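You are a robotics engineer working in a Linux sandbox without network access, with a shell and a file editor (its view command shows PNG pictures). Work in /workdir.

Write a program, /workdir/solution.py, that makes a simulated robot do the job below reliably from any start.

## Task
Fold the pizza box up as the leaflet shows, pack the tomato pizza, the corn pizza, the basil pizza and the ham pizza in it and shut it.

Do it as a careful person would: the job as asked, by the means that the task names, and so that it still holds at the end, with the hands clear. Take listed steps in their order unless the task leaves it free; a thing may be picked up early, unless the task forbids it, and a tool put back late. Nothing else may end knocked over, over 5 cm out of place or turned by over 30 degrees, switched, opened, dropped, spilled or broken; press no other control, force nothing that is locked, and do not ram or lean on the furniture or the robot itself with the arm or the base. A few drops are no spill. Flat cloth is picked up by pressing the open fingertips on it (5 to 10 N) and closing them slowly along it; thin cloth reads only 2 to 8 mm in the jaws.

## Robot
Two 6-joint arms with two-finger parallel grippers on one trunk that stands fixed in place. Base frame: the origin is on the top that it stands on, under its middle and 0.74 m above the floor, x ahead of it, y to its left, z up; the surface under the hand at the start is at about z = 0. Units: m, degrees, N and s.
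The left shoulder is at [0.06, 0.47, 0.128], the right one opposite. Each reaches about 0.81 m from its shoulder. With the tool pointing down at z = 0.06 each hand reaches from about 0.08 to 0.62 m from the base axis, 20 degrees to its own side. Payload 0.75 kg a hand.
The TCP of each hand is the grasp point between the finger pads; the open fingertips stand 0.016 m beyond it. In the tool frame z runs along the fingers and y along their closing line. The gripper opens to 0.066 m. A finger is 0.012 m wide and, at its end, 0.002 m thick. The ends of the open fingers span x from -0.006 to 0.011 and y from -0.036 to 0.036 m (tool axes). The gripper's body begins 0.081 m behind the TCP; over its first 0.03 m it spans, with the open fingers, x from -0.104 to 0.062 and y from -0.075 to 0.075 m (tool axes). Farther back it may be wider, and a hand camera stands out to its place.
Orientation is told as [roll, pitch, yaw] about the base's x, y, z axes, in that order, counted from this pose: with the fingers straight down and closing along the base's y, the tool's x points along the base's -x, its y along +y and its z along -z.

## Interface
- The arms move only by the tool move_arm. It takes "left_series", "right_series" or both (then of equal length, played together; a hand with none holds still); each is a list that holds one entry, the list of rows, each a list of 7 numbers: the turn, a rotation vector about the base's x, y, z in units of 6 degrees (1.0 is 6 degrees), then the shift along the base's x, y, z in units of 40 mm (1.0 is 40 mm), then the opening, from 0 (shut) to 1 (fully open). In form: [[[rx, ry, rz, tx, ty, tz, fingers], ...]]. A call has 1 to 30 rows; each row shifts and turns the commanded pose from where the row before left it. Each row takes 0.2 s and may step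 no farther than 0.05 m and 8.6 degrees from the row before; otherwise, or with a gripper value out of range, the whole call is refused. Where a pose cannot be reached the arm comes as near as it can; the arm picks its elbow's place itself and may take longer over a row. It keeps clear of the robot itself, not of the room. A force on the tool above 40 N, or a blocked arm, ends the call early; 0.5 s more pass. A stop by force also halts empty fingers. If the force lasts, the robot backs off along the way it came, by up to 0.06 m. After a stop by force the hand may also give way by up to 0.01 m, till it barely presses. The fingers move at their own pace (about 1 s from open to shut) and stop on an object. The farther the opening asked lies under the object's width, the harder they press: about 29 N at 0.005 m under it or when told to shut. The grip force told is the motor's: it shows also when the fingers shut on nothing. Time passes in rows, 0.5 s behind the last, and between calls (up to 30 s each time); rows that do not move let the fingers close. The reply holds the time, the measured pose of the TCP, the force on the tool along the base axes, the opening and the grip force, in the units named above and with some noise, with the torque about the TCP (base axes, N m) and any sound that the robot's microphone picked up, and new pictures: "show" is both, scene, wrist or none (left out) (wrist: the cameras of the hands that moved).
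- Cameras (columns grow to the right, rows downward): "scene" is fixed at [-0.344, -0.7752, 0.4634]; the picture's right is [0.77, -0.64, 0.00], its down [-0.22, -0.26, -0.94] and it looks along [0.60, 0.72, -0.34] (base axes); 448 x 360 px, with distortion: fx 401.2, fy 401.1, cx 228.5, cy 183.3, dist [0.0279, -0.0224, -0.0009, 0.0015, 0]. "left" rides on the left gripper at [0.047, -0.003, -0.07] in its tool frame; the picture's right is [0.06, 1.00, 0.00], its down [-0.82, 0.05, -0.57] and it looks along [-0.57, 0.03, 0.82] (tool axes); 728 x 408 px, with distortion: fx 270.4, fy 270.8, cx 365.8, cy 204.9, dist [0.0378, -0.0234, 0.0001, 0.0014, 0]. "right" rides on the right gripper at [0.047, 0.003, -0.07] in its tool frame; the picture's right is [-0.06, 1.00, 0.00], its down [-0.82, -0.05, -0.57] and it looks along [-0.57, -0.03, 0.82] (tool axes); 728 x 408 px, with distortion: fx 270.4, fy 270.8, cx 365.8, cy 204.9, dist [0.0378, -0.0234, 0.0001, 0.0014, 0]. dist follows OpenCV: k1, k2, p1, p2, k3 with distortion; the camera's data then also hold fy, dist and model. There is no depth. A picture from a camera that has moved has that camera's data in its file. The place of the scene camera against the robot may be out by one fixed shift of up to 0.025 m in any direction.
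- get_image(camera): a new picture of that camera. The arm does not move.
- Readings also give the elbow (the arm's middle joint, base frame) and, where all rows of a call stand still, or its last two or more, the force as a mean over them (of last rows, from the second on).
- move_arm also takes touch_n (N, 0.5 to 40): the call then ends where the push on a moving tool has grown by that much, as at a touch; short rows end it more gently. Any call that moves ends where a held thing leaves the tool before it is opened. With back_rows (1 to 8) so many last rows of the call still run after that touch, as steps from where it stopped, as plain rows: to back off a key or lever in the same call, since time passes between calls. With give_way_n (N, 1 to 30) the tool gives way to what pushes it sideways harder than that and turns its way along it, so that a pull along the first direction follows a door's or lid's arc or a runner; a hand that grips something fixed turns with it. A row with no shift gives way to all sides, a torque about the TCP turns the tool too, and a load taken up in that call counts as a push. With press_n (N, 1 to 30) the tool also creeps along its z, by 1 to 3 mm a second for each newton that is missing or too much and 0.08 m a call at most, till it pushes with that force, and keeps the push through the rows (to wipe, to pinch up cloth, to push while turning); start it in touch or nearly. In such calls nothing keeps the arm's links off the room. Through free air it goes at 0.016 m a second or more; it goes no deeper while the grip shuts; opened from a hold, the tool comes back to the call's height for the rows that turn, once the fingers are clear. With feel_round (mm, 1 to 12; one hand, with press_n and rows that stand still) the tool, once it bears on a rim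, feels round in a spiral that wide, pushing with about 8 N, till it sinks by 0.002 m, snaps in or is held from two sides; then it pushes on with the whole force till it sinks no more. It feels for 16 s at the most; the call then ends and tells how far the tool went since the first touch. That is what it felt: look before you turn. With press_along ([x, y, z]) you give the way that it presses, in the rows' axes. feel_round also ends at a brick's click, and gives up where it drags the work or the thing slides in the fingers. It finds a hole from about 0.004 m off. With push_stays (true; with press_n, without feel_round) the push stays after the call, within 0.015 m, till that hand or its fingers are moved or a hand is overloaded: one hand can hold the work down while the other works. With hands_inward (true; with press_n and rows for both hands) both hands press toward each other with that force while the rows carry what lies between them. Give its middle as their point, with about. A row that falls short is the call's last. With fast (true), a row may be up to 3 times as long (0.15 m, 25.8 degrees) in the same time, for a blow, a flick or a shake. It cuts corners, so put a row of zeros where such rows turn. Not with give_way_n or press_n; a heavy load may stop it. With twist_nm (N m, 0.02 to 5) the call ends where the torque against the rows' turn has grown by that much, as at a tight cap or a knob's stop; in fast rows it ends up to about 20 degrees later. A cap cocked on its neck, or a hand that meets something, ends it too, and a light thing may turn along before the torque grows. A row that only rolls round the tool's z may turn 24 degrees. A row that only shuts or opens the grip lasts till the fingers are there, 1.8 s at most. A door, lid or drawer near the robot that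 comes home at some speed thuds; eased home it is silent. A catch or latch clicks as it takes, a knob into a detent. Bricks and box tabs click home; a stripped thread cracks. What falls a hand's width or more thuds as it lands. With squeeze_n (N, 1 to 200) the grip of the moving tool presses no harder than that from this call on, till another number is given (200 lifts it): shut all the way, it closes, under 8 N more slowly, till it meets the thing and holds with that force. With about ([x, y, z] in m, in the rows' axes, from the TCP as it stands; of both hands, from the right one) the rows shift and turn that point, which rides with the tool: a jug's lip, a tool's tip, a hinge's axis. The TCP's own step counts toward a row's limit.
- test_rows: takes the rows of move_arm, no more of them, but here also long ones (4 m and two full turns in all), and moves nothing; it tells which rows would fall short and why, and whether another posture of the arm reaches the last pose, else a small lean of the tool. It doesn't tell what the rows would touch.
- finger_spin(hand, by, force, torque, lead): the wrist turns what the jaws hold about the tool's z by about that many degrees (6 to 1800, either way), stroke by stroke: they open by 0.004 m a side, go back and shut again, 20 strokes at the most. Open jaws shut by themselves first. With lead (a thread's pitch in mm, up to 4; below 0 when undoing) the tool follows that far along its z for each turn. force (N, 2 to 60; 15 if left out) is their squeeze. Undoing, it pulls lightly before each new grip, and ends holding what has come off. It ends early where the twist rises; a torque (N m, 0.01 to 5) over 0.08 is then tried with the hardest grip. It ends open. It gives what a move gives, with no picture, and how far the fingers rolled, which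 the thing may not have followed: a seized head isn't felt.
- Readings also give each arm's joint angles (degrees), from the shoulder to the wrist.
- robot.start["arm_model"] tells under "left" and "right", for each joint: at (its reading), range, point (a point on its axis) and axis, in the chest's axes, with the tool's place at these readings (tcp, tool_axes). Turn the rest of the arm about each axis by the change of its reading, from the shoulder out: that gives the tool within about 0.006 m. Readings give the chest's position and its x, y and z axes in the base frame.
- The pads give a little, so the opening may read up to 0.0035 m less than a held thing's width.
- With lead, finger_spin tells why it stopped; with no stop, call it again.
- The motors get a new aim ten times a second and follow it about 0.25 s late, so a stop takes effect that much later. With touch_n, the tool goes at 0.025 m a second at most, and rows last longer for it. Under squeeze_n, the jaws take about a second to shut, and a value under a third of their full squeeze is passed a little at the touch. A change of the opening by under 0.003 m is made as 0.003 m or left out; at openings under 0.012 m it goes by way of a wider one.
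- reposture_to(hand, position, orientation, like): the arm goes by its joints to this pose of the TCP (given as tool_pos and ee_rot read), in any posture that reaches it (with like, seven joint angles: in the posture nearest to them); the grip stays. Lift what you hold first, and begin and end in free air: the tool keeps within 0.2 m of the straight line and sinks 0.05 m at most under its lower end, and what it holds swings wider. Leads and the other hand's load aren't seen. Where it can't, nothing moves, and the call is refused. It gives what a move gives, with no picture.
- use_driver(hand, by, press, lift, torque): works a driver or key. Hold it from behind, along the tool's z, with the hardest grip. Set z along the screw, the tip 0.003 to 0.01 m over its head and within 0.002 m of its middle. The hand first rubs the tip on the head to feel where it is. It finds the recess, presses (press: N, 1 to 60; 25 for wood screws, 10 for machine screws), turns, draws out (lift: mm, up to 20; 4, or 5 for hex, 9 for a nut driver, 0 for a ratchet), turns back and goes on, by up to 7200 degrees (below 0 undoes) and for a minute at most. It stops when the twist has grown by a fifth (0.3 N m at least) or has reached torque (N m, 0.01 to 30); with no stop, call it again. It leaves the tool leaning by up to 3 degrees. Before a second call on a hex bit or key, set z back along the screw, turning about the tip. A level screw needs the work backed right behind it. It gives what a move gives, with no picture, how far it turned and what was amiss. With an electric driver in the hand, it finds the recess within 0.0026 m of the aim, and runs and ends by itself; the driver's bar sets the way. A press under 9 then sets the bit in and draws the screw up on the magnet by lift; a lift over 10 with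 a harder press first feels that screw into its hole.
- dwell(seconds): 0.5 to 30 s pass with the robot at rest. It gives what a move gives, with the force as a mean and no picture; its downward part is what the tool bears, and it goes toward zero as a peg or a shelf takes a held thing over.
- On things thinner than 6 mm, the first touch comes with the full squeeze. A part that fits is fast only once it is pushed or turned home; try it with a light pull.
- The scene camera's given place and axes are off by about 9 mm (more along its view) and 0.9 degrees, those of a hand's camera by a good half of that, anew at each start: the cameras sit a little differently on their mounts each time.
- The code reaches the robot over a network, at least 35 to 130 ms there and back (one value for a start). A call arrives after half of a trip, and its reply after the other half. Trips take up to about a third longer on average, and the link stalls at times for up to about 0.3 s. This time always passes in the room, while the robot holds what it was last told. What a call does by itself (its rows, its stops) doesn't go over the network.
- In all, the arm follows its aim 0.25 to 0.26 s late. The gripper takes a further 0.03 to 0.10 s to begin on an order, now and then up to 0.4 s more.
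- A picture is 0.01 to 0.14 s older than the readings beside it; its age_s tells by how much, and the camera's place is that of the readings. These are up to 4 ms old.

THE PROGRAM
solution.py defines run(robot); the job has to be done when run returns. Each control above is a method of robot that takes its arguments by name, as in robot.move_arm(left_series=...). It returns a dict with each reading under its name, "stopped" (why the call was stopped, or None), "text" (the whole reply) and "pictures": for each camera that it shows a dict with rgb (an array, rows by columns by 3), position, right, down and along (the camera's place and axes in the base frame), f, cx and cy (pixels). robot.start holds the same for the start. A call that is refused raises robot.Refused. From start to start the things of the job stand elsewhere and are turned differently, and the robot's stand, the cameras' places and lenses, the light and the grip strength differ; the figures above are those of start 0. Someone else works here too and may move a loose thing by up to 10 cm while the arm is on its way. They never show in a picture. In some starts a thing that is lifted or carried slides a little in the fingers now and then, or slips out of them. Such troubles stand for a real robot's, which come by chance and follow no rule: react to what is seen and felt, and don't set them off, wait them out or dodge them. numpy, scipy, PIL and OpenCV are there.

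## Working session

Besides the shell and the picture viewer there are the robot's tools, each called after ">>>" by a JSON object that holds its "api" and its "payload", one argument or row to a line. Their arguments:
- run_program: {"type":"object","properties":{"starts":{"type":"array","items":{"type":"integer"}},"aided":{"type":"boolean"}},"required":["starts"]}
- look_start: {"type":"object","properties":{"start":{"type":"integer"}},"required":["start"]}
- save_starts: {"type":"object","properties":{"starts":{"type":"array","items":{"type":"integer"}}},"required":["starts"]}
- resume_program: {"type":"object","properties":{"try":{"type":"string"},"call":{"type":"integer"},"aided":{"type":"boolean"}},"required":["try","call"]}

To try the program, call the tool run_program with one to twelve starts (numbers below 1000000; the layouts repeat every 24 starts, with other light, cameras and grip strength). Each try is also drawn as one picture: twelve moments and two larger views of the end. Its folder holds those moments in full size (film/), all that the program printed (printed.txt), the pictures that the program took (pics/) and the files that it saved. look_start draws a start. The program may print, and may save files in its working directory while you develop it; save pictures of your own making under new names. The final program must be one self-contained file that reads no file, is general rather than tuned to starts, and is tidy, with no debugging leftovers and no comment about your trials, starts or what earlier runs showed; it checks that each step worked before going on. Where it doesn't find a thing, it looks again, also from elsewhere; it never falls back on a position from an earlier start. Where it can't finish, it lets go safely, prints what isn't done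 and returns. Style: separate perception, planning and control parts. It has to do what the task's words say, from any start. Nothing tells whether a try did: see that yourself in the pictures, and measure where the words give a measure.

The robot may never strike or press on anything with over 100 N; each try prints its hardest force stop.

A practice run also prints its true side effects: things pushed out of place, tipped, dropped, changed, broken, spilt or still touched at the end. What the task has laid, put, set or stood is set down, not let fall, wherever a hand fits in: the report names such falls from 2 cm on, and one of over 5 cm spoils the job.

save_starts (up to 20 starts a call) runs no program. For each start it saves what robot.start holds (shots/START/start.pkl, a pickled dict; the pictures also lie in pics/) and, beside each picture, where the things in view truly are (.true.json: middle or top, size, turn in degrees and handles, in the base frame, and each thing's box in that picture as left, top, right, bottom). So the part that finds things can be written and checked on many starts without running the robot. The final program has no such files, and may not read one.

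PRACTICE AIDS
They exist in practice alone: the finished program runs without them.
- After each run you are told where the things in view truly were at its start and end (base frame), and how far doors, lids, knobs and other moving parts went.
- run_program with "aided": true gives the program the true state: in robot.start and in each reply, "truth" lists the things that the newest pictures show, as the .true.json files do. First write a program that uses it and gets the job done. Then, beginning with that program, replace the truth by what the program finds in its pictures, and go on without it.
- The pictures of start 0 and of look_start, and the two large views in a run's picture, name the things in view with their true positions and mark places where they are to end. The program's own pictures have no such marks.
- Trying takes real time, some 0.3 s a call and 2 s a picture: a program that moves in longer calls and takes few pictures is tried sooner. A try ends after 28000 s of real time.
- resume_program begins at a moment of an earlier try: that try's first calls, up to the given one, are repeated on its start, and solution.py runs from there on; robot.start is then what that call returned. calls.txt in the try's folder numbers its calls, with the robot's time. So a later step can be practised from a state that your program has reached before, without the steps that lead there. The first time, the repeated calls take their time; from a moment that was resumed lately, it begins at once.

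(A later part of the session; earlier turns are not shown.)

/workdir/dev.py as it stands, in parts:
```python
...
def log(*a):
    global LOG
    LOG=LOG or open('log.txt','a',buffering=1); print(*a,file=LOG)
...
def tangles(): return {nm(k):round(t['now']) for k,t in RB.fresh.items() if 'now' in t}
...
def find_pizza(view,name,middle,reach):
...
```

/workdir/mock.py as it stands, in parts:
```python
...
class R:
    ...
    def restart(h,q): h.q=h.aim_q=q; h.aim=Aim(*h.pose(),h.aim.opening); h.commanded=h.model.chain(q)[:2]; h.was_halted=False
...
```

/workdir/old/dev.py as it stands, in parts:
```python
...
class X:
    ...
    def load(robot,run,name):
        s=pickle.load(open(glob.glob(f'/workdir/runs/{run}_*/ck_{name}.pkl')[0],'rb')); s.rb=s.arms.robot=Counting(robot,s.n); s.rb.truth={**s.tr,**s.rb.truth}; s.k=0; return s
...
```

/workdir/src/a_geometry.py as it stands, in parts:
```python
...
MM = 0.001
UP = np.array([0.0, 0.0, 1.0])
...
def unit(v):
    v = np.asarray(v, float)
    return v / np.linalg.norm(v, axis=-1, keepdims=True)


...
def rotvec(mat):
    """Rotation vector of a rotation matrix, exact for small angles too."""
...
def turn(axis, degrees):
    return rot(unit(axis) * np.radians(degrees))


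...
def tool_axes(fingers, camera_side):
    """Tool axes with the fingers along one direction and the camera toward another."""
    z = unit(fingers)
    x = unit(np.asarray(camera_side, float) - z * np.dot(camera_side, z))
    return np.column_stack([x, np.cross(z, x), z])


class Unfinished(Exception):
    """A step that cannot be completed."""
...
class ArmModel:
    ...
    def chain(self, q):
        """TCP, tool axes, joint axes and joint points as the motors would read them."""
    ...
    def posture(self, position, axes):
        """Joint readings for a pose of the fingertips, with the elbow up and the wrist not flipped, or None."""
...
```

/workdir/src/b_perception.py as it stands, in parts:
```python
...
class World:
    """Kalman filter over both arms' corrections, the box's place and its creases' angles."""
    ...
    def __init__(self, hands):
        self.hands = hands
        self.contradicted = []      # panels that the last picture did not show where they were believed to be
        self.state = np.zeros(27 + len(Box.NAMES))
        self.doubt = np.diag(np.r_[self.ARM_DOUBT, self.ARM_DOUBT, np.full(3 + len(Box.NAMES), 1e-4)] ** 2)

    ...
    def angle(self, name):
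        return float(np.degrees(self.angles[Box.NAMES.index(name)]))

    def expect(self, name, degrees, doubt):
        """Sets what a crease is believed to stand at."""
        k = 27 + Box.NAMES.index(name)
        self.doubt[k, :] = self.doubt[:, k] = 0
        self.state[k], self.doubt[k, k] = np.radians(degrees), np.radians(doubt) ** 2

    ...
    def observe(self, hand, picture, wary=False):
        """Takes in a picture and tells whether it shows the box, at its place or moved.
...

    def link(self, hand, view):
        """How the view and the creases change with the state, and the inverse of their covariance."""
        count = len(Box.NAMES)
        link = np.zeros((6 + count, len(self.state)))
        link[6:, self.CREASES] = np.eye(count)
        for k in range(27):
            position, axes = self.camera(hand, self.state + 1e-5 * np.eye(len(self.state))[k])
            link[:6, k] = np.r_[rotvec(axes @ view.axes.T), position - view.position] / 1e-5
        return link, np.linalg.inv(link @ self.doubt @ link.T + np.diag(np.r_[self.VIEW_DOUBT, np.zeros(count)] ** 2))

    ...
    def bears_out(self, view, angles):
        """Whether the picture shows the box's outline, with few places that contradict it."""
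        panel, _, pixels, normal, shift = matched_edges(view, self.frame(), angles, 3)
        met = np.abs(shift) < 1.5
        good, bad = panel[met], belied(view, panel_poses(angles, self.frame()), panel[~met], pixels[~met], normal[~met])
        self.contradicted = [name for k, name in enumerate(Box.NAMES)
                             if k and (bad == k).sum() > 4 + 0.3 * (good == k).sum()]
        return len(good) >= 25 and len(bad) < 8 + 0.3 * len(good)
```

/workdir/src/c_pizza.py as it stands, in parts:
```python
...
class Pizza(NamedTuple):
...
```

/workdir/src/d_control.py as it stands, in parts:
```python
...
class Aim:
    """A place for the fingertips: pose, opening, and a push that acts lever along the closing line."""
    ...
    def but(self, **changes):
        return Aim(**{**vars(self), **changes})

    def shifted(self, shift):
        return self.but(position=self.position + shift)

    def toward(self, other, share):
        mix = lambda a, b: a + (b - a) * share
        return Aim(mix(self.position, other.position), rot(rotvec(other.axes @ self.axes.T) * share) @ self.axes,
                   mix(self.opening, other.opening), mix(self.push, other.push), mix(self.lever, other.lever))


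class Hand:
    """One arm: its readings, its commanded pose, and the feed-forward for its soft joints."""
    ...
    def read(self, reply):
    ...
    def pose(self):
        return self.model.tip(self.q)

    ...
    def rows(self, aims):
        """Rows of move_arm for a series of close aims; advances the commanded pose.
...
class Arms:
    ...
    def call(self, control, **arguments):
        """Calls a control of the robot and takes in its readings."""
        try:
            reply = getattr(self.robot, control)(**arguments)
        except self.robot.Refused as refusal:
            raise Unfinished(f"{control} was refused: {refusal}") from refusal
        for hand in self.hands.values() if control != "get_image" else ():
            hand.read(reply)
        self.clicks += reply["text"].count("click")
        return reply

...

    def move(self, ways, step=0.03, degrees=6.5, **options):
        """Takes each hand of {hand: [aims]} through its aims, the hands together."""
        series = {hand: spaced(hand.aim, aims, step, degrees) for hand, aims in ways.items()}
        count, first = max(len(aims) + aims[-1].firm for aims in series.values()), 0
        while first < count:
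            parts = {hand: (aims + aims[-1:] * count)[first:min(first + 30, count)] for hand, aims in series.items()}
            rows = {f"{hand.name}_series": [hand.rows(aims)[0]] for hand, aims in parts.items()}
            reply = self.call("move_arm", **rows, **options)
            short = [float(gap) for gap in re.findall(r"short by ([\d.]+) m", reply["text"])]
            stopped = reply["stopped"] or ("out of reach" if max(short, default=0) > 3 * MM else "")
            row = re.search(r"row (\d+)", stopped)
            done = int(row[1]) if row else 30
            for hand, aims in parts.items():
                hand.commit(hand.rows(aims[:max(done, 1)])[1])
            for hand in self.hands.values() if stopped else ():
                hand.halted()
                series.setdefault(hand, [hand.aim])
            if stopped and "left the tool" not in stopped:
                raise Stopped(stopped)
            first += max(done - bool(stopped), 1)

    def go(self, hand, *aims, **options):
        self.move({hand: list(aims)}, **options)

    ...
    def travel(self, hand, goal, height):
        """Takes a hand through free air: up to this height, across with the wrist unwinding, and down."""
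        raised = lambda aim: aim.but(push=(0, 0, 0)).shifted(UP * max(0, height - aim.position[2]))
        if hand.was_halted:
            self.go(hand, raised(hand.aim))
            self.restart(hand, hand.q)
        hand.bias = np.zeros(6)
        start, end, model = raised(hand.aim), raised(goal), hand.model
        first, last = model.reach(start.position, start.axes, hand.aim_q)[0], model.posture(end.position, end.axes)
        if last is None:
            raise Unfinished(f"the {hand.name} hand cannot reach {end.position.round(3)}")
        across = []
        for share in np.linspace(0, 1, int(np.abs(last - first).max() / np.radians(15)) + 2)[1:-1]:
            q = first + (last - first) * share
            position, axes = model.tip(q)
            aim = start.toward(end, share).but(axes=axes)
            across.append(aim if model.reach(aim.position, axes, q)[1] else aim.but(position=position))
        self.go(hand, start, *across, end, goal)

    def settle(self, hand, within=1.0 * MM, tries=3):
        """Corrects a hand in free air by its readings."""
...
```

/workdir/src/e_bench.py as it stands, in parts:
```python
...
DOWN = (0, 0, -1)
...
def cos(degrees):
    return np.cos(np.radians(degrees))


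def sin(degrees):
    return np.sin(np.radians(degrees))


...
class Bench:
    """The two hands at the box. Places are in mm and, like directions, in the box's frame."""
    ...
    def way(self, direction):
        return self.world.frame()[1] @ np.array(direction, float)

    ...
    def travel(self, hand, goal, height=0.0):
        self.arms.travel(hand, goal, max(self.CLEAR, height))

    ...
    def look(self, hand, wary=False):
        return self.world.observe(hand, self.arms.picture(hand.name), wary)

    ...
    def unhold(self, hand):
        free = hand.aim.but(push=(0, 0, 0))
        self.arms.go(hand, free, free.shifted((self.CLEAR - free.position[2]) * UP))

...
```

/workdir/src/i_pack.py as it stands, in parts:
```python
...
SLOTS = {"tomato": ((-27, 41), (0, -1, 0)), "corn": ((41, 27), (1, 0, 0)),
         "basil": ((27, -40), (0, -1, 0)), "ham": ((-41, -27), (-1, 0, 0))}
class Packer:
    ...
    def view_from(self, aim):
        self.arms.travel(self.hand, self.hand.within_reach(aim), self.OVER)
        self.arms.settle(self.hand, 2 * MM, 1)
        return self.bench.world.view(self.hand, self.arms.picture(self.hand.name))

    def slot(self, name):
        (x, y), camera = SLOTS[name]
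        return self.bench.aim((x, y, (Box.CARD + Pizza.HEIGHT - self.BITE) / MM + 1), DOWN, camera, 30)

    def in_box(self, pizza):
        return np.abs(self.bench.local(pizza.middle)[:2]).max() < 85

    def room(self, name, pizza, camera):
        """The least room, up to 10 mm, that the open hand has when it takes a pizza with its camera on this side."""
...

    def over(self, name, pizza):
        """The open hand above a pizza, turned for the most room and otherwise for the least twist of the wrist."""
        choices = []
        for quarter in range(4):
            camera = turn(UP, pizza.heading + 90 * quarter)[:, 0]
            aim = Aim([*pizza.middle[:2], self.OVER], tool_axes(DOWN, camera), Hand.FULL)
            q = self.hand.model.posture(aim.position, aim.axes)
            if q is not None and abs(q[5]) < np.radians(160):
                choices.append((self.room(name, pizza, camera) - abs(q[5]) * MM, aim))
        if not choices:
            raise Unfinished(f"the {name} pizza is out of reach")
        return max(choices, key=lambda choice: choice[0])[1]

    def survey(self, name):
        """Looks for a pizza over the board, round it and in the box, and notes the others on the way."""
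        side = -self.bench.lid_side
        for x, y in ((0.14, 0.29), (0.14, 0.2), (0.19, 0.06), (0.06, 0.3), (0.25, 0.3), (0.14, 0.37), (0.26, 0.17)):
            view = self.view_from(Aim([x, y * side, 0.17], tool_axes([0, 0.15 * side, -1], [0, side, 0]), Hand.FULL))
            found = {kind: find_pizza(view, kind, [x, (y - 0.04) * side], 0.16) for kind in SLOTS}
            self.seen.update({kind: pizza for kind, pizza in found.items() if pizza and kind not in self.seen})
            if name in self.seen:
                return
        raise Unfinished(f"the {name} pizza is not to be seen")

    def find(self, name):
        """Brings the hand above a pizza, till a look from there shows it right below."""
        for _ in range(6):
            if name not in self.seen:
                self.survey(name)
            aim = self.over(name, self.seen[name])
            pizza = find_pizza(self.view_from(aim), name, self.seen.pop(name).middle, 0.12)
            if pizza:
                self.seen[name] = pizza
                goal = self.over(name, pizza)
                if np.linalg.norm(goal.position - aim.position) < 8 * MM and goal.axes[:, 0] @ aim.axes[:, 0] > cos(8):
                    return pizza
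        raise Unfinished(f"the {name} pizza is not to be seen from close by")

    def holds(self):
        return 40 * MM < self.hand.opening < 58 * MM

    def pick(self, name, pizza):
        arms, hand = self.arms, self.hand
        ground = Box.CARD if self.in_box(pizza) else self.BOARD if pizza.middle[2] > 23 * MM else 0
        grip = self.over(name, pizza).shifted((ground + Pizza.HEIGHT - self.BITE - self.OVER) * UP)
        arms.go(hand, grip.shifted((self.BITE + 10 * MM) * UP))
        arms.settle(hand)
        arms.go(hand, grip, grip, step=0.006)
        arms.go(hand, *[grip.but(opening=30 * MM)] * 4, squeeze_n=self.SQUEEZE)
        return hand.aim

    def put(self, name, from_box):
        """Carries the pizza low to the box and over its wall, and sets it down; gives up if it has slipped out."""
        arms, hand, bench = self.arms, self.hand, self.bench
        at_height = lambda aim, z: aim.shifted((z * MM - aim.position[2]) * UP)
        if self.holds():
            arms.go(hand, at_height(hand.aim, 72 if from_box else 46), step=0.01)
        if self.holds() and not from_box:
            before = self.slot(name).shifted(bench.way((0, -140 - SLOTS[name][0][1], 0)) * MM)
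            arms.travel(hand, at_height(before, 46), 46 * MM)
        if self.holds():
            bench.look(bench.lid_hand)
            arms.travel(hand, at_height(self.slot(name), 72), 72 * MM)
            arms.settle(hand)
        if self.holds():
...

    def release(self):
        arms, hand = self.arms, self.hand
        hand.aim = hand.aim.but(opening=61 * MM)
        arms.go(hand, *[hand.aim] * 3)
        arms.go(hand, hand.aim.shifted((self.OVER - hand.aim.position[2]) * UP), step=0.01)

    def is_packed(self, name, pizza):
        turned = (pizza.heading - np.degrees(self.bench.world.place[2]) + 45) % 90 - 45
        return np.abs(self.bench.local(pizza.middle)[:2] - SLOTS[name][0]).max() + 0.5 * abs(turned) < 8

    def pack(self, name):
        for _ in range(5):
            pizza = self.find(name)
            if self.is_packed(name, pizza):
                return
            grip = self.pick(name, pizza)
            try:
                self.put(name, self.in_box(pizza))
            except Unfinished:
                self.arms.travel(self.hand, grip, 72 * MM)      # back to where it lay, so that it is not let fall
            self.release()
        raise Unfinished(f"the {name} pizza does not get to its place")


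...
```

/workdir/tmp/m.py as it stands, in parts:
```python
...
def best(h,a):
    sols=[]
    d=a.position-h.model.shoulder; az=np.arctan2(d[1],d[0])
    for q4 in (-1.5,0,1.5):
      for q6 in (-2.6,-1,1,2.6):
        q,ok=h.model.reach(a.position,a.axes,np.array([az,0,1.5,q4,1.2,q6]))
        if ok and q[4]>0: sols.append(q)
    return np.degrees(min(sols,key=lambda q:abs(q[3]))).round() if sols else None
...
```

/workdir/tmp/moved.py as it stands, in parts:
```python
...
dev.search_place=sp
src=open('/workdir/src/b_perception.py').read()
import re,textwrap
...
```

```bash
cd /workdir && grep -n -B3 -A25 "## 8" runs/098_start18/log.txt | cut -c1-260 | head -70; grep -n -A30 "## 9" runs/098_start18/log.txt | cut -c1-220
```

```text
111- look 56 c516 L  [185   7] 2 err [1 4 0] 0 FW=89 wt=90 iw=90 BW=14/17 nw=89 nfe=90 nbe=89 fw=90 ffe=90 fbe=89 
112- look 57 c524 L  [184   7] 2 err [2 4 0] 0 FW=89 wt=90 iw=90 lf=87/81 nw=89 nfe=90 nbe=89 fw=90 ffe=90 fbe=89 
113-== checkpoint 7 call 525
114:## 8 pack the pizzas call 525 t 2283
115- pizza 58 c531 tomato at [-172. -245.   28.] score 1.86 err [-2. -2. -1.] -2 tilt 0
116- look 59 c540 L  [184   7] 2 err [2 4 0] 0 FW=89 wt=90 iw=90 lid=8 lf=87/81 nw=89 nfe=90 ffe=90 fwg=89 
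117- pizza 60 c551 tomato at [-28.  40.  18.] score 1.52 err [-1. -3. -2.] -2 tilt 0
118- pizza 61 c553 corn at [-134. -330.   30.] score 1.93 err [-2. -3.  1.] -1 tilt 0
119-  [call 558] right hand out of reach, approached as far as the arm can: row 4 (row 4: the arm would meet the robot's body; short by 0.006 m and 0.0 degrees)
120-!! FAILED Stopped('out of reach') call 558 ['pack_pizzas:143', 'pack:131', 'pick:93', 'go:191', 'move:187']
121-  [call 560] right hand out of reach, approached as far as the arm can: row 1 (row 1: the arm would meet the robot's body; short by 0.005 m and 1.0 degrees)
122:## 8 pack the pizzas call 567 t 2350
123- pizza 62 c578 tomato at [-28.  41.  18.] score 1.52 err [-2. -2. -2.] -1 tilt 0
124- pizza 63 c581 corn at [-134. -329.   28.] score 1.93 err [-2. -2. -1.] -1 tilt 0
125-  [call 585] right hand out of reach, approached as far as the arm can: row 3 (row 3: the arm would meet the robot's body; short by 0.004 m and 0.0 degrees)
126-!! FAILED Stopped('out of reach') call 585 ['pack_pizzas:143', 'pack:131', 'pick:93', 'go:191', 'move:187']
127-  [call 587] right hand out of reach, approached as far as the arm can: row 1 (row 1: the arm would meet the robot's body; short by 0.006 m and 1.0 degrees)
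128:## 8 pack the pizzas call 594 t 2388
129- pizza 64 c604 tomato at [-27.  40.  18.] score 1.51 err [-0. -3. -2.] -2 tilt 0
130- pizza 65 c606 corn at [-135. -329.   28.] score 1.94 err [-2. -2. -1.] -1 tilt 0
131- look 66 c615 L  [184   4] 2 err [3 7 0] 0 FW=89 wt=90 iw=90 lf=87/81 nw=89 nfe=90 fw=90 ffe=90 fwg=89 
132- pizza 67 c630 corn at [43. 30. 20.] score 1.77 err [-3. -1.  0.] 0 tilt 0
133- pizza 68 c633 basil at [ -40. -284.   26.] score 1.79 err [-4. -2. -3.] 0 tilt 0
134- look 69 c642 L  [183   4] 2 err [3 6 0] 0 FW=89 wt=90 iw=90 lf=87/81 nw=89 nfe=90 fw=90 ffe=90 fwg=89 
135- pizza 70 c656 basil at [ 26. -40.  16.] score 1.70 err [-1. -2. -4.] -1 tilt 0
136- pizza 71 c658 ham at [ -77. -199.   26.] score 1.93 err [-3. -2. -3.] -1 tilt 0
137- look 72 c665 L  [182   5] 2 err [4 6 0] 0 FW=89 wt=90 iw=90 lf=87/81 nw=89 nfe=90 fw=90 ffe=90 fwg=89 
138- pizza 73 c678 ham at [-42. -25.  14.] score 1.86 err [-1. -1. -6.] -2 tilt 0
139-== checkpoint 8 call 678
140-## 9 shut the lid call 678 t 2554
141- look 74 c680 L  [183   6] 1 err [3 5 0] 1 FW=89 wt=90 iw=90 lid=7 lf=87/81 nw=89 nfe=90 nbe=89 fw=90 ffe=90 
142- look 75 c682 F  [185   7] 2 err [1 3 0] 0 FW=89 wt=90 iw=90 lid=7 lf=87/81 nw=89 nfe=90 nwg=86 ffe=90 fwg=89 
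143- look 76 c697 F  [185   3] 1 err [1 4 0] 1 FW=89 wt=90 iw=90 BW=88/90 lid=70/68 lf=96 nfe=90 nwg=86 ffe=90 fwg=89 
144- look 77 c710 L  [186   1] 1 err [0 5 0] 1 FW=89 wt=90 iw=90 BW=88 lid=90/92 lf=89 nfe=90 nbe=89 ffe=90 fbe=89 
145-== checkpoint 9 call 712
146-end call 712 t 2704
147-   snap 78 end wt=90 fbe=90 BW=88 FW=89 iw=90 lf=88 nbe=90 lid=92 err [0 5 0] 1
140:## 9 shut the lid call 678 t 2554
141- look 74 c680 L  [183   6] 1 err [3 5 0] 1 FW=89 wt=90 iw=90 lid=7 lf=87/81 nw=89 nfe=90 nbe=89 fw=90 ffe=90 
142- look 75 c682 F  [185   7] 2 err [1 3 0] 0 FW=89 wt=90 iw=90 lid=7 lf=87/81 nw=89 nfe=90 nwg=86 ffe=90 fwg=89 
143- look 76 c697 F  [185   3] 1 err [1 4 0] 1 FW=89 wt=90 iw=90 BW=88/90 lid=70/68 lf=96 nfe=90 nwg=86 ffe=90 fwg=89 
144- look 77 c710 L  [186   1] 1 err [0 5 0] 1 FW=89 wt=90 iw=90 BW=88 lid=90/92 lf=89 nfe=90 nbe=89 ffe=90 fbe=89 
145-== checkpoint 9 call 712
146-end call 712 t 2704
147-   snap 78 end wt=90 fbe=90 BW=88 FW=89 iw=90 lf=88 nbe=90 lid=92 err [0 5 0] 1
```

```bash
cd /workdir && cat src/a_geometry.py; python3 - <<'E'
import sys; sys.path.insert(0,'/workdir')
import dev; from dev import *
for k in (61,63,65):
    v,n,m,t=pickle.load(open(f'runs/098_start18/pz{k:03d}.pkl','rb')); print(v.position*1000,t['centre'],t['yaw'])
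import json
P=[]
for k in range(24):
    T={}
    for f in glob.glob(f'/workdir/shots/{k}/**/*.true.json',recursive=True):
        d=json.load(open(f)); d=d if isinstance(d,list) else d.get('things',d)
        for t in d: T[t['name']]=t
    print(k,[(n[0],round(T[n+' pizza']['centre'][0]*1000),round(T[n+' pizza']['centre'][1]*1000),round(T[n+' pizza']['yaw'])%90) for n in SLOTS if n+' pizza' in T], [ (n,np.round(np.array(t['centre'])*1000), t.get('size')) for n,t in T.items() if 'board' in n])
E
```

```text
import re
from contextlib import suppress
from typing import NamedTuple

import cv2
import numpy as np
from scipy.optimize import least_squares

MM = 0.001
UP = np.array([0.0, 0.0, 1.0])


# =============================================================== geometry and arm model

def unit(v):
    v = np.asarray(v, float)
    return v / np.linalg.norm(v, axis=-1, keepdims=True)


def rot(vec):
    """Rotation matrix of a rotation vector."""
    return cv2.Rodrigues(np.asarray(vec, float))[0]


def rotvec(mat):
    """Rotation vector of a rotation matrix, exact for small angles too."""
    v = np.array([mat[2, 1] - mat[1, 2], mat[0, 2] - mat[2, 0], mat[1, 0] - mat[0, 1]]) / 2
    sine, cosine = np.linalg.norm(v), (np.trace(mat) - 1) / 2
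    if sine < 1e-6:
        return v if cosine > 0 else cv2.Rodrigues(mat)[0].ravel()
    return v * np.arctan2(sine, cosine) / sine


def turn(axis, degrees):
    return rot(unit(axis) * np.radians(degrees))


def nearest_rotation(mat):
    u, _, vt = np.linalg.svd(np.asarray(mat, float))
    return u @ vt


def from_rpy(rpy):
    """Tool axes (as columns) of a roll, pitch, yaw reading."""
    return (turn(UP, rpy[2]) @ turn([0, 1, 0], rpy[1]) @ turn([1, 0, 0], rpy[0])
            @ np.diag([-1.0, 1.0, -1.0]))


def to_rpy(axes):
    m = axes @ np.diag([-1.0, 1.0, -1.0])
    return np.degrees([np.arctan2(m[2, 1], m[2, 2]), -np.arcsin(m[2, 0]), np.arctan2(m[1, 0], m[0, 0])])


def tool_axes(fingers, camera_side):
    """Tool axes with the fingers along one direction and the camera toward another."""
    z = unit(fingers)
    x = unit(np.asarray(camera_side, float) - z * np.dot(camera_side, z))
    return np.column_stack([x, np.cross(z, x), z])


class Unfinished(Exception):
    """A step that cannot be completed."""


class Stopped(Unfinished):
    """A move that the robot has ended early."""


class ArmModel:
    """Kinematics of one arm, with the corrections that the pictures have shown."""

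    JOINTS = [0, 1, 3, 4, 5, 6]
    TIP = np.array([4.0, 0.0, 16.0]) * MM       # middle of the fingertips from the TCP, tool axes
    LINK_MASS = np.array([0.8, 0.32, 0.41, 0.11, 0.65])

    def __init__(self, model, chest):
        self.zero = np.radians(model["at"])[self.JOINTS]
        self.limits = np.radians(model["range"])[self.JOINTS]
        self.points = np.array(model["point"])[self.JOINTS] + chest
        self.axes = unit(np.array(model["axis"])[self.JOINTS])
        self.tcp = np.array(model["tcp"]) + chest
        self.tcp_axes = nearest_rotation(np.array(model["tool_axes"]).T)
        self.shoulder = self.points[1]
        self.correction = np.zeros(12)          # joint offsets, tip shift, tip turn

    def chain(self, q):
        """TCP, tool axes, joint axes and joint points as the motors would read them."""
        m, t, axes, points = np.eye(3), np.zeros(3), [], []
        for axis, point, angle in zip(self.axes, self.points, q - self.zero):
            axes.append(m @ axis)
            points.append(m @ point + t)
            step = rot(axis * angle)
            t = t + m @ (point - step @ point)
            m = m @ step
        return m @ self.tcp + t, m @ self.tcp_axes, np.array(axes), np.array(points)

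    def solve(self, position, axes, q):
        """Joint angles near q for a TCP pose, and whether they reach it."""
        q = np.array(q, float)
        for _ in range(40):
            p, m, ax, pt = self.chain(q)
            miss = np.r_[position - p, 0.2 * rotvec(axes @ m.T)]
            if np.abs(miss).max() < 1e-5:
                return q, True
            jac = np.r_[np.cross(ax, p - pt).T, 0.2 * ax.T]
            step = np.linalg.solve(jac.T @ jac + 1e-6 * np.eye(6), jac.T @ miss)
            step *= min(1.0, 0.4 / np.abs(step).max())
            q = np.clip(q + step, self.limits[:, 0] + 0.04, self.limits[:, 1] - 0.04)
        return q, False

    def tip(self, q, correction=None):
        """True pose of the fingertips' middle at the joint readings q."""
        c = self.correction if correction is None else correction
        p, m, _, _ = self.chain(q + c[:6])
        return p + m @ (self.TIP + c[6:9]), m @ rot(c[9:])

    def reach(self, position, axes, q):
        """Joint readings at which the fingertips truly have this pose."""
        c = self.correction
        m = axes @ rot(-c[9:])
        q, ok = self.solve(position - m @ (self.TIP + c[6:9]), m, q + c[:6])
        return q - c[:6], ok

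    def posture(self, position, axes):
        """Joint readings for a pose of the fingertips, with the elbow up and the wrist not flipped, or None."""
        heading = np.arctan2(*(position - 0.2 * axes[:, 2] - self.shoulder)[1::-1]) * np.sign(self.axes[0, 2])
        for roll in (0, 2, -2):
            q, ok = self.reach(position, axes, np.array([heading, -0.1, 1.8, 0, 1.3, roll]))
            if ok and q[4] > 0:
                return q
        return None

    def weight_torque(self, q):
        p, m, ax, pt = self.chain(q)
        centres = np.vstack([(pt[1:4] + pt[2:5]) / 2, pt[5], p - 0.11 * m[:, 2] - 0.01 * m[:, 0]])
        torque = np.zeros(6)
        for j in range(1, 6):
            lever = self.LINK_MASS[j - 1:] @ (centres[j - 1:] - pt[j])
            torque[j] = np.cross(lever, -9.81 * UP) @ ax[j]
        return torque

    def force_torque(self, q, force, lever):
        """Joint torques that make a point, lever along the closing line, push with this force."""
        p, m, ax, pt = self.chain(q)
        return np.cross(ax, p + m @ (self.TIP + [0, lever, 0]) - pt) @ force
[  71.7 -361.6  165.9] [0.061, -0.324, 0.021] 22.0
[  74.4 -361.1  166.1] [0.061, -0.324, 0.021] 22.0
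[  71.5 -362.   165.5] [0.061, -0.324, 0.021] 22.0
0 [('t', 112, -203, 5), ('c', 115, -297, 88), ('b', 219, -292, 4), ('h', 215, -198, 89)] [('wooden serving board', array([ 165., -247.,    6.]), [0.18, 0.2, 0.012])]
1 [('t', 103, 207, 7), ('c', 96, 300, 0), ('b', -8, 292, 6), ('h', 0, 199, 1)] [('wooden serving board', array([ 48., 250.,   6.]), [0.18, 0.2, 0.012])]
2 [('t', 135, 206, 30), ('c', 92, 290, 23), ('b', 0, 242, 29), ('h', 42, 159, 24)] [('wooden serving board', array([ 67., 224.,   6.]), [0.18, 0.2, 0.012])]
3 [('t', 141, -170, 5), ('c', 144, -263, 88), ('b', 248, -260, 4), ('h', 245, -166, 89)] [('wooden serving board', array([ 194., -215.,    6.]), [0.18, 0.2, 0.012])]
4 [('t', 113, -199, 10), ('c', 125, -292, 3), ('b', 228, -280, 9), ('h', 216, -186, 4)] [('wooden serving board', array([ 171., -239.,    6.]), [0.18, 0.2, 0.012])]
5 [('t', 2, -189, 4), ('c', 3, -283, 87), ('b', 107, -282, 3), ('h', 106, -188, 88)] []
6 [('t', 156, 234, 38), ('c', 101, 310, 31), ('b', 17, 250, 37), ('h', 71, 174, 32)] [('wooden serving board', array([ 86., 242.,   6.]), [0.18, 0.2, 0.012])]
7 [('t', 135, -209, 14), ('c', 153, -301, 7), ('b', 255, -281, 13), ('h', 236, -188, 8)] [('wooden serving board', array([ 195., -245.,    6.]), [0.18, 0.2, 0.012])]
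8 [('t', 212, 225, 0), ('c', 216, 319, 83), ('b', 113, 324, 89), ('h', 108, 230, 84)] []
9 [('t', 128, -196, 89), ('c', 121, -290, 82), ('b', 224, -298, 88), ('h', 231, -204, 83)] [('wooden serving board', array([ 176., -247.,    6.]), [0.18, 0.2, 0.012])]
10 [('t', 251, 177, 72), ('c', 285, 265, 65), ('b', 187, 303, 71), ('h', 154, 215, 66)] [('wooden serving board', array([219., 240.,   6.]), [0.18, 0.2, 0.012])]
11 [('t', 220, 215, 8), ('c', 212, 308, 1), ('b', 108, 299, 7), ('h', 116, 205, 2)] [('wooden serving board', array([164., 257.,   6.]), [0.18, 0.2, 0.012])]
12 [('t', 191, 211, 85), ('c', 205, 304, 78), ('b', 102, 318, 84), ('h', 88, 225, 79)] [('wooden serving board', array([147., 264.,   6.]), [0.18, 0.2, 0.012])]
13 [('t', 200, 217, 21), ('c', 171, 307, 14), ('b', 72, 274, 20), ('h', 102, 185, 15)] [('wooden serving board', array([136., 246.,   6.]), [0.18, 0.2, 0.012])]
14 [('t', 82, -191, 86), ('c', 72, -284, 79), ('b', 175, -296, 85), ('h', 186, -203, 80)] [('wooden serving board', array([ 129., -243.,    6.]), [0.18, 0.2, 0.012])]
15 [('t', 146, -195, 14), ('c', 164, -287, 7), ('b', 266, -267, 13), ('h', 248, -175, 8)] [('wooden serving board', array([ 206., -231.,    6.]), [0.18, 0.2, 0.012])]
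16 [('t', 69, -206, 18), ('c', 93, -297, 11), ('b', 194, -270, 17), ('h', 170, -179, 12)] [('wooden serving board', array([ 132., -238.,    6.]), [0.18, 0.2, 0.012])]
17 [('t', 147, -221, 27), ('c', 185, -307, 20), ('b', 280, -266, 26), ('h', 243, -179, 21)] [('wooden serving board', array([ 214., -243.,    6.]), [0.18, 0.2, 0.012])]
18 [('t', 21, -239, 29), ('c', 62, -324, 22), ('b', 155, -279, 28), ('h', 115, -194, 23)] [('wooden serving board', array([  88., -259.,    6.]), [0.18, 0.2, 0.012])]
19 [('t', 101, 175, 89), ('c', 108, 269, 82), ('b', 4, 276, 88), ('h', -3, 183, 83)] []
20 [('t', 202, 202, 2), ('c', 204, 296, 85), ('b', 100, 298, 1), ('h', 98, 204, 86)] []
21 [('t', 150, 199, 81), ('c', 169, 291, 74), ('b', 67, 313, 80), ('h', 48, 221, 75)] []
22 [('t', 225, 190, 6), ('c', 220, 284, 89), ('b', 116, 279, 5), ('h', 121, 185, 0)] [('wooden serving board', array([170., 235.,   6.]), [0.18, 0.2, 0.012])]
23 [('t', 192, 240, 33), ('c', 145, 322, 26), ('b', 55, 269, 32), ('h', 102, 188, 27)] [('wooden serving board', array([124., 255.,   6.]), [0.18, 0.2, 0.012])]
```

```bash
cd /workdir && cat > solution.py <<'E'
import sys; sys.path.insert(0,'/workdir')
import dev; from dev import *
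def run(robot):
    b=Bench(robot); A=b.arms; h=A.hands['right']; first=True
    for hd in range(0,360,30):
        cam=turn(UP,hd)[:,0]
        q=h.model.posture(np.array([.12,-.26,.12]),tool_axes(DOWN,cam))
        if q is None or abs(q[5])>np.radians(165): dev.log(hd,'no posture'); continue
        A.restart(h,q); out=[]
        for lean in (0,8):
          for pos in ((62,-300),(62,-315),(62,-330),(62,-345),(110,-340),(0,-320),(0,-160),(60,-120)):
            away=unit((np.array([*pos,0])*MM-h.model.shoulder)*[1,1,0]); R=tool_axes(np.array(DOWN)+np.tan(np.radians(lean))*cam*-np.sign(cam@away),cam)
            p0,m0=h.commanded; rows=[]
            for z in (120,85,60,40,30,18):
                p=np.array([*pos,z])*MM-R@h.model.TIP
                rows.append([*map(float,np.degrees(rotvec(R@m0.T))/6),*map(float,(p-p0)/.04),1.0]); p0,m0=p,R
            r=robot.test_rows(right_series=[rows])
            t=r['text']; s=re.findall(r'short by ([\d.]+) m',t)
            if first and s: dev.log(r.keys(),t); first=False
            if hd==0 and lean==0 and pos==(62,-300): dev.log('OKTEXT',t)
            out.append(int(1000*max(map(float,s))) if s else '.')
        dev.log(hd,round(np.degrees(q[5])),out)
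E
```

```text
(no output)
```

>>> {"api": "run_program", "payload": {
  "starts": [18]
}}

```text
start 18: the program ran to its end; ended at 26 s after 187 calls; force stops 0; side effects: none; picture: runs/099_start18/film.png
truly, at the start (base frame, m): pizza box middle [0.179, 0.073, 0.002], turned 9.0 degrees; tomato pizza middle [0.021, -0.239, 0.021], turned -61.0 degrees; pizza box inside top [0.178, 0.074, 0.003], turned 9.0 degrees; corn pizza middle [0.062, -0.324, 0.021], turned 22.0 degrees; basil pizza middle [0.155, -0.279, 0.021], turned 118.0 degrees; ham pizza middle [0.115, -0.194, 0.021], turned -157.0 degrees; pizza box right lid wing middle [0.241, 0.318, 0.002], turned to 0.0 degrees (shut 90.0, open 0.0); leaflet middle [0.485, 0.183, 0.133], turned -87.0 degrees; pizza box right back ear middle [0.27, 0.206, 0.002], turned to 0.0 degrees (shut 90.0, open 0.0); pizza box lid middle [0.141, 0.298, 0.002], turned to 0.0 degrees (shut 90.0, open 0.0); pizza box back wall middle [0.16, 0.188, 0.002], turned to -0.0 degrees (shut 90.0, open 0.0); wooden serving board middle [0.088, -0.259, 0.006], turned -64.0 degrees; pizza box right side middle [0.289, 0.091, 0.002], turned to 0.0 degrees (shut 90.0, open 0.0); pizza box left lid wing middle [0.041, 0.285, 0.002], turned to 0.0 degrees (shut 90.0, open 0.0)
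truly, at the end (base frame, m): pizza box middle [0.179, 0.073, 0.002], turned 9.0 degrees; tomato pizza middle [0.021, -0.239, 0.021], turned -61.0 degrees; pizza box inside top [0.178, 0.074, 0.003], turned 9.0 degrees; corn pizza middle [0.062, -0.324, 0.021], turned 22.0 degrees; basil pizza middle [0.155, -0.279, 0.021], turned 118.0 degrees; ham pizza middle [0.115, -0.194, 0.021], turned -157.0 degrees; wooden serving board middle [0.088, -0.259, 0.006], turned -64.0 degrees; pizza box inner wall middle [0.207, -0.098, 0.002], turned to 0.0 degrees (shut 90.0, open 0.0); pizza box left front ear middle [0.088, -0.061, 0.002], turned to -0.0 degrees (shut 90.0, open 0.0); pizza box wall top middle [0.203, -0.07, 0.002], turned to -0.0 degrees (shut 90.0, open 0.0); pizza box front wall middle [0.198, -0.042, 0.002], turned to -0.0 degrees (shut 90.0, open 0.0); pizza box right lid wing middle [0.241, 0.318, 0.002], turned to 0.0 degrees (shut 90.0, open 0.0); leaflet middle [0.485, 0.183, 0.133], turned -87.0 degrees; pizza box right front ear middle [0.308, -0.025, 0.002], turned to -0.0 degrees (shut 90.0, open 0.0); pizza box left side middle [0.069, 0.054, 0.002], turned to 0.0 degrees (shut 90.0, open 0.0); pizza box right back ear middle [0.27, 0.206, 0.002], turned to 0.0 degrees (shut 90.0, open 0.0)
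truly, parts that move: pizza box right lid wing turns from 90 (shut) to 0 (open) degrees: 0 at the start, 0 to 0 on the way, 0 at the end; pizza box right back ear turns from 90 (shut) to 0 (open) degrees: 0 at the start, 0 to 0 on the way, 0 at the end; pizza box lid turns from 90 (shut) to 0 (open) degrees: 0 at the start, 0 to 0 on the way, 0 at the end; pizza box back wall turns from 90 (shut) to 0 (open) degrees: -0 at the start, -0 to -0 on the way, -0 at the end; pizza box right side turns from 90 (shut) to 0 (open) degrees: 0 at the start, 0 to 0 on the way, 0 at the end; pizza box left lid wing turns from 90 (shut) to 0 (open) degrees: 0 at the start, 0 to 0 on the way, 0 at the end; pizza box inner wall turns from 90 (shut) to 0 (open) degrees: 0 at the start, 0 to 0 on the way, 0 at the end; pizza box left front ear turns from 90 (shut) to 0 (open) degrees: -0 at the start, -0 to -0 on the way, -0 at the end
```

```bash
cd /workdir && cut -c1-600 runs/099_start18/log.txt
```

```text
dict_keys(['stopped', 'text', 'right hand would fall short', 'pictures']) right hand would fall short: row 5, 6 (row 5: the arm would meet the robot's body; short by 0.004 m and 0.0 degrees; no clear posture reaches the last pose from here; it does with the tool turned by [-11.0, -11.0, 0.0] degrees about the base axes)
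OKTEXT right hand would fall short: row 5, 6 (row 5: the arm would meet the robot's body; short by 0.004 m and 0.0 degrees; no clear posture reaches the last pose from here; it does with the tool turned by [-11.0, -11.0, 0.0] degrees about the base axes)
0 -105 [4, 6, 6, 6, 25, 4, '.', '.', 10, 4, 6, 7, 25, 20, '.', '.']
30 -135 [5, 19, 21, 6, 16, 8, '.', '.', '.', 9, 18, 7, 14, 5, '.', '.']
60 no posture
90 164 [12, 11, 12, 12, 12, 80, 99, 49, 13, 15, 13, 16, 12, 82, 100, 58]
120 133 ['.', 8, 14, 6, 14, '.', '.', '.', '.', 9, 7, 6, 10, '.', '.', '.']
150 103 [4, 7, 6, 6, 25, 6, '.', '.', 4, 3, 6, 7, 24, '.', '.', '.']
180 73 [14, 5, 6, 6, 25, 9, '.', '.', 9, 3, 6, 7, 25, 4, '.', '.']
210 43 ['.', 6, 16, 6, 13, 6, '.', '.', '.', 13, 10, 7, 7, 4, '.', '.']
240 14 ['.', '.', 14, 11, '.', 7, '.', '.', '.', '.', '.', 5, '.', 12, '.', '.']
270 -16 ['.', '.', '.', 6, 4, '.', '.', '.', '.', '.', '.', '.', '.', '.', '.', '.']
300 -45 ['.', 14, 5, 6, 10, '.', '.', '.', '.', '.', 12, 6, 5, '.', '.', 7]
330 -75 [5, 3, 6, 6, 24, 12, '.', '.', 6, 19, 6, 7, 23, '.', '.', '.']
```

```bash
cd /workdir && python3 - <<'E'
import re
def sub(f,a,b):
    s=open(f).read(); assert s.count(a)==1,(f,a,s.count(a)); open(f,'w').write(s.replace(a,b))
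f='src/d_control.py'
sub(f,'''if control != "get_image" else ():''','''if control not in ("get_image", "test_rows") else ():''')
sub(f,'''    def move(self, ways,''','''    def allows(self, hand, *aims):
        """Whether the robot would let a hand go through these aims, as it keeps clear of itself."""
        postures = [hand.aim_q] + [hand.model.posture(aim.position, aim.axes) for aim in aims]
        if any(q is None for q in postures):
            return False
        poses = [hand.model.chain(first + (last - first) * share)[:2]
                 for first, last in zip(postures, postures[1:]) for share in (0.25, 0.5, 0.75, 1)]
        rows = [[*map(float, np.degrees(rotvec(axes @ before[1].T)) / 6), *map(float, (position - before[0]) / 0.04), 1]
                for before, (position, axes) in zip([hand.commanded] + poses, poses)]
        return "short by" not in self.call("test_rows", **{f"{hand.name}_series": [rows]})["text"]

    def move(self, ways,''')
f='src/i_pack.py'
s=open(f).read()
a=s.index('    def over(self'); b=s.index('    def survey(self')
s=s[:a]+'''    def grip(self, name, pizza):
        """The open hand round a pizza, turned for the most room and otherwise for the least twist of the wrist.

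        It leans where the arm's own shoulder is in its way."""
        model, choices = self.hand.model, []
        ground = Box.CARD if self.in_box(pizza) else self.BOARD if pizza.middle[2] > 23 * MM else 0
        place = np.array([*pizza.middle[:2], ground + Pizza.HEIGHT - self.BITE])
        for quarter in range(4):
            camera = turn(UP, pizza.heading + 90 * quarter)[:, 0]
            for lean in (0, 9, 18):
                aim = Aim(place, tool_axes(sin(lean) * camera - cos(lean) * UP, camera), Hand.FULL)
                q = model.posture(aim.position, aim.axes)
                if q is not None and abs(q[5]) < np.radians(160):
                    choices.append((self.room(name, pizza, camera) - (abs(q[5]) + lean / 4) * MM, aim))
        spare = 5 * MM * unit(model.shoulder - place) * [1, 1, -1]
        for _, aim in sorted(choices, key=lambda choice: -choice[0]):
            if self.arms.allows(self.hand, aim.at_height(self.OVER), aim.shifted(spare)):
                return aim
        raise Unfinished(f"the {name} pizza is out of reach")

'''+s[b:]
a=s.index('    def find(self'); b=s.index('    def release(self')
s=s[:a]+'''    def find(self, name):
        """Brings the hand above a pizza, till a look from there shows it right below; gives the pizza and the grip."""
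        for _ in range(6):
            if name not in self.seen:
                self.survey(name)
            aim = self.grip(name, self.seen[name])
            pizza = find_pizza(self.view_from(aim.at_height(self.OVER)), name, self.seen.pop(name).middle, 0.12)
            if pizza:
                self.seen[name] = pizza
                grip = self.grip(name, pizza)
                if np.linalg.norm((grip.position - aim.position)[:2]) < 8 * MM and grip.axes[:, 1] @ aim.axes[:, 1] > cos(8):
                    return pizza, grip
        raise Unfinished(f"the {name} pizza is not to be seen from close by")

    def holds(self):
        return 40 * MM < self.hand.opening < 58 * MM

    def pick(self, grip):
        arms, hand = self.arms, self.hand
        arms.go(hand, grip.shifted((self.BITE + 10 * MM) * UP))
        arms.settle(hand)
        arms.go(hand, grip, grip, step=0.006)
        arms.go(hand, *[grip.but(opening=30 * MM)] * 4, squeeze_n=self.SQUEEZE)

    def put(self, name, grip, from_box):
        """Carries the pizza low to the box and over its wall, and sets it down; gives up if it has slipped out."""
        arms, hand, bench = self.arms, self.hand, self.bench
        if self.holds():
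            arms.go(hand, hand.aim.at_height((72 if from_box else 46) * MM), step=0.01)
        if self.holds() and not from_box:
            before = self.slot(name, grip).shifted(bench.way((0, -140 - SLOTS[name][0][1], 0)) * MM)
            arms.travel(hand, before.at_height(46 * MM), 46 * MM)
        if self.holds():
            bench.look(bench.lid_hand)
            arms.travel(hand, self.slot(name, grip).at_height(72 * MM), 72 * MM)
            arms.settle(hand)
        if self.holds():
            arms.go(hand, self.slot(name, grip).at_height(34 * MM), step=0.01)
            arms.settle(hand)
            arms.go(hand, *[self.slot(name, grip)] * 2, step=0.005)
            self.seen[name] = Pizza(hand.pose()[0] + self.BITE * UP, np.degrees(bench.world.place[2]))

'''+s[b:]
open(f,'w').write(s)
sub(f,'''    def slot(self, name):
        (x, y), camera = SLOTS[name]
        return self.bench.aim((x, y, (Box.CARD + Pizza.HEIGHT - self.BITE) / MM + 1), DOWN, camera, 30)
''','''    def slot(self, name, grip):
        """The hand with a pizza at its place in the box, leaning as it did in the grip."""
        (x, y), camera = SLOTS[name]
        fingers = grip.axes[2, 0] * np.array(camera) + grip.axes[2, 2] * UP
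        return self.bench.aim((x, y, (Box.CARD + Pizza.HEIGHT - self.BITE) / MM + 1), fingers, camera, 30)
''')
sub(f,'''hand.aim.shifted((self.OVER - hand.aim.position[2]) * UP)''','''hand.aim.at_height(self.OVER)''')
sub(f,'''            pizza = self.find(name)
            if self.is_packed(name, pizza):
                return
            grip = self.pick(name, pizza)
            try:
                self.put(name, self.in_box(pizza))
            except Unfinished:
                self.arms.travel(self.hand, grip, 72 * MM)      # back to where it lay, so that it is not let fall
''','''            pizza, grip = self.find(name)
            if self.is_packed(name, pizza):
                return
            self.pick(grip)
            try:
                self.put(name, grip, self.in_box(pizza))
            except Unfinished:      # back to where it lay, so that it is not let fall
                self.arms.travel(self.hand, grip.but(opening=30 * MM), 72 * MM)
''')
f='src/d_control.py'
sub(f,'''    def toward(self, other''','''    def at_height(self, z):
        return self.shifted((z - self.position[2]) * UP)

    def toward(self, other''')
sub(f,'''aim.but(push=(0, 0, 0)).shifted(UP * max(0, height - aim.position[2]))''','''aim.but(push=(0, 0, 0)).at_height(max(height, aim.position[2]))''')
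sub('src/e_bench.py','''free.shifted((self.CLEAR - free.position[2]) * UP))''','''free.at_height(self.CLEAR))''')

# two guesses for the front wall
f='src/b_perception.py'
sub(f,'''        self.state = np.zeros(27''','''        self.merit = 0              # how well that picture bore the belief out
        self.state = np.zeros(27''')
sub(f,'''        return len(good) >= 25''','''        self.merit = len(good) - 2 * len(bad)
        return len(good) >= 25''')
sub(f,'''    def link(self, hand, view):''','''    def choose(self, hand, picture, *guesses):
        """Believes that one of several guesses {crease: (degrees, doubt)} which a picture bears out best."""
        def merit(guess):
            trial = deepcopy(self)
            for name, belief in guess.items():
                trial.expect(name, *belief)
            return trial.observe(trial.hands[hand.name], picture), trial.merit
        for name, belief in max(guesses, key=merit).items():
            self.expect(name, *belief)

    def link(self, hand, view):''')
sub('src/a_geometry.py','from contextlib import suppress\n','from contextlib import suppress\nfrom copy import deepcopy\n')
E
cat > tmp/choose.py <<'E'
import sys; sys.path.insert(0,'/workdir')
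import off; from off import *
World.observe=dev._observe
G={'held':{"front wall":(89,3),"wall top":(90,2),"inner wall":(89,2)},'sprung':{"front wall":(48,15),"wall top":(15,8),"inner wall":(76,5)}}
for a in sys.argv[1:]:
    r,k=a.split(':'); run=f'/workdir/runs/{r}'; out=[]
    for n,g in G.items():
        w,h,pic=load(run,int(k)); w.merit=0; T=tangles()
        for m,b in g.items(): w.expect(m,*b)
        ok=w.observe(h,pic); out.append(f"{n} {ok} {w.merit} "+' '.join(f"{round(w.angle(m))}" for m in g))
    print(a,[T.get(m) for m in g],out)
E
for s in 1 12 19 23 4 5 14 18 2 7; do k=$(grep -A1 "heard: click" runs/098_start$s/log.txt | grep -m1 look | awk '{print $2}'); echo -n "098_start$s:$k "; done > tmp/l.txt; python3 tmp/choose.py $(cat tmp/l.txt) 097_start12:33 097_start19:37 097_start8:35 097_start8:40
```

```text
098_start1:36 [89, 88, 91] ['held True 145 87 90 89', 'sprung True 131 66 20 77']
098_start12:35 [89, 92, 87] ['held True 156 88 90 89', 'sprung True 154 66 21 77']
098_start19:36 [89, 90, 90] ['held True 139 86 90 89', 'sprung True 136 85 15 76']
098_start23:38 [90, 93, 86] ['held True 90 88 90 89', 'sprung True 87 86 12 74']
098_start4:39 [89, 92, 87] ['held True 110 90 90 89', 'sprung True 111 86 16 77']
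098_start5:35 [89, 90, 89] ['held True 118 89 90 89', 'sprung True 100 65 27 77']
098_start14:37 [89, 92, 87] ['held True 155 87 90 89', 'sprung True 156 87 15 76']
098_start18:35 [89, 91, 88] ['held True 136 86 90 89', 'sprung True 128 84 15 76']
098_start2:35 [89, 92, 87] ['held True 125 87 90 89', 'sprung True 125 83 21 76']
098_start7:35 [89, 92, 87] ['held True 132 87 90 89', 'sprung True 130 85 15 76']
097_start12:33 [49, 0, 78] ['held True 69 85 90 89', 'sprung True 144 48 10 75']
097_start19:37 [50, 2, 81] ['held True 79 86 90 89', 'sprung True 174 47 10 74']
097_start8:35 [44, 28, 67] ['held True 45 83 90 89', 'sprung True 156 43 12 76']
097_start8:40 [44, 28, 67] ['held True 51 89 90 89', 'sprung True 117 43 15 76']
```

```bash
cd /workdir && sed -i 's/"front wall":(48,15),"wall top":(15,8),"inner wall":(76,5)/"front wall":(47,4),"wall top":(12,5.5),"inner wall":(75,5)/; s/"front wall":(89,3)/"front wall":(89,2)/' tmp/choose.py && python3 tmp/choose.py $(cat tmp/l.txt) 097_start12:33 097_start19:37 097_start8:35 097_start8:40
```

```text
098_start1:36 [89, 88, 91] ['held True 145 88 90 89', 'sprung False -15 47 12 75']
098_start12:35 [89, 92, 87] ['held True 156 89 90 89', 'sprung True 151 65 18 80']
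098_start19:36 [89, 90, 90] ['held True 139 87 90 89', 'sprung True 111 64 18 80']
098_start23:38 [90, 93, 86] ['held True 91 89 90 89', 'sprung True 73 61 17 79']
098_start4:39 [89, 92, 87] ['held True 110 90 90 89', 'sprung True 71 60 21 83']
098_start5:35 [89, 90, 89] ['held True 117 89 90 89', 'sprung True 101 62 19 81']
098_start14:37 [89, 92, 87] ['held True 157 87 90 89', 'sprung True 119 66 18 80']
098_start18:35 [89, 91, 88] ['held True 129 89 90 89', 'sprung True 96 65 19 81']
098_start2:35 [89, 92, 87] ['held True 123 88 90 89', 'sprung True 103 64 19 81']
098_start7:35 [89, 92, 87] ['held True 124 88 90 89', 'sprung True 89 65 18 80']
097_start12:33 [49, 0, 78] ['held True 70 86 90 89', 'sprung True 144 48 11 74']
097_start19:37 [50, 2, 81] ['held True 78 87 90 89', 'sprung True 173 47 10 74']
097_start8:35 [44, 28, 67] ['held True 48 84 90 89', 'sprung True 156 43 12 76']
097_start8:40 [44, 28, 67] ['held True 51 89 90 89', 'sprung True 122 44 13 76']
```

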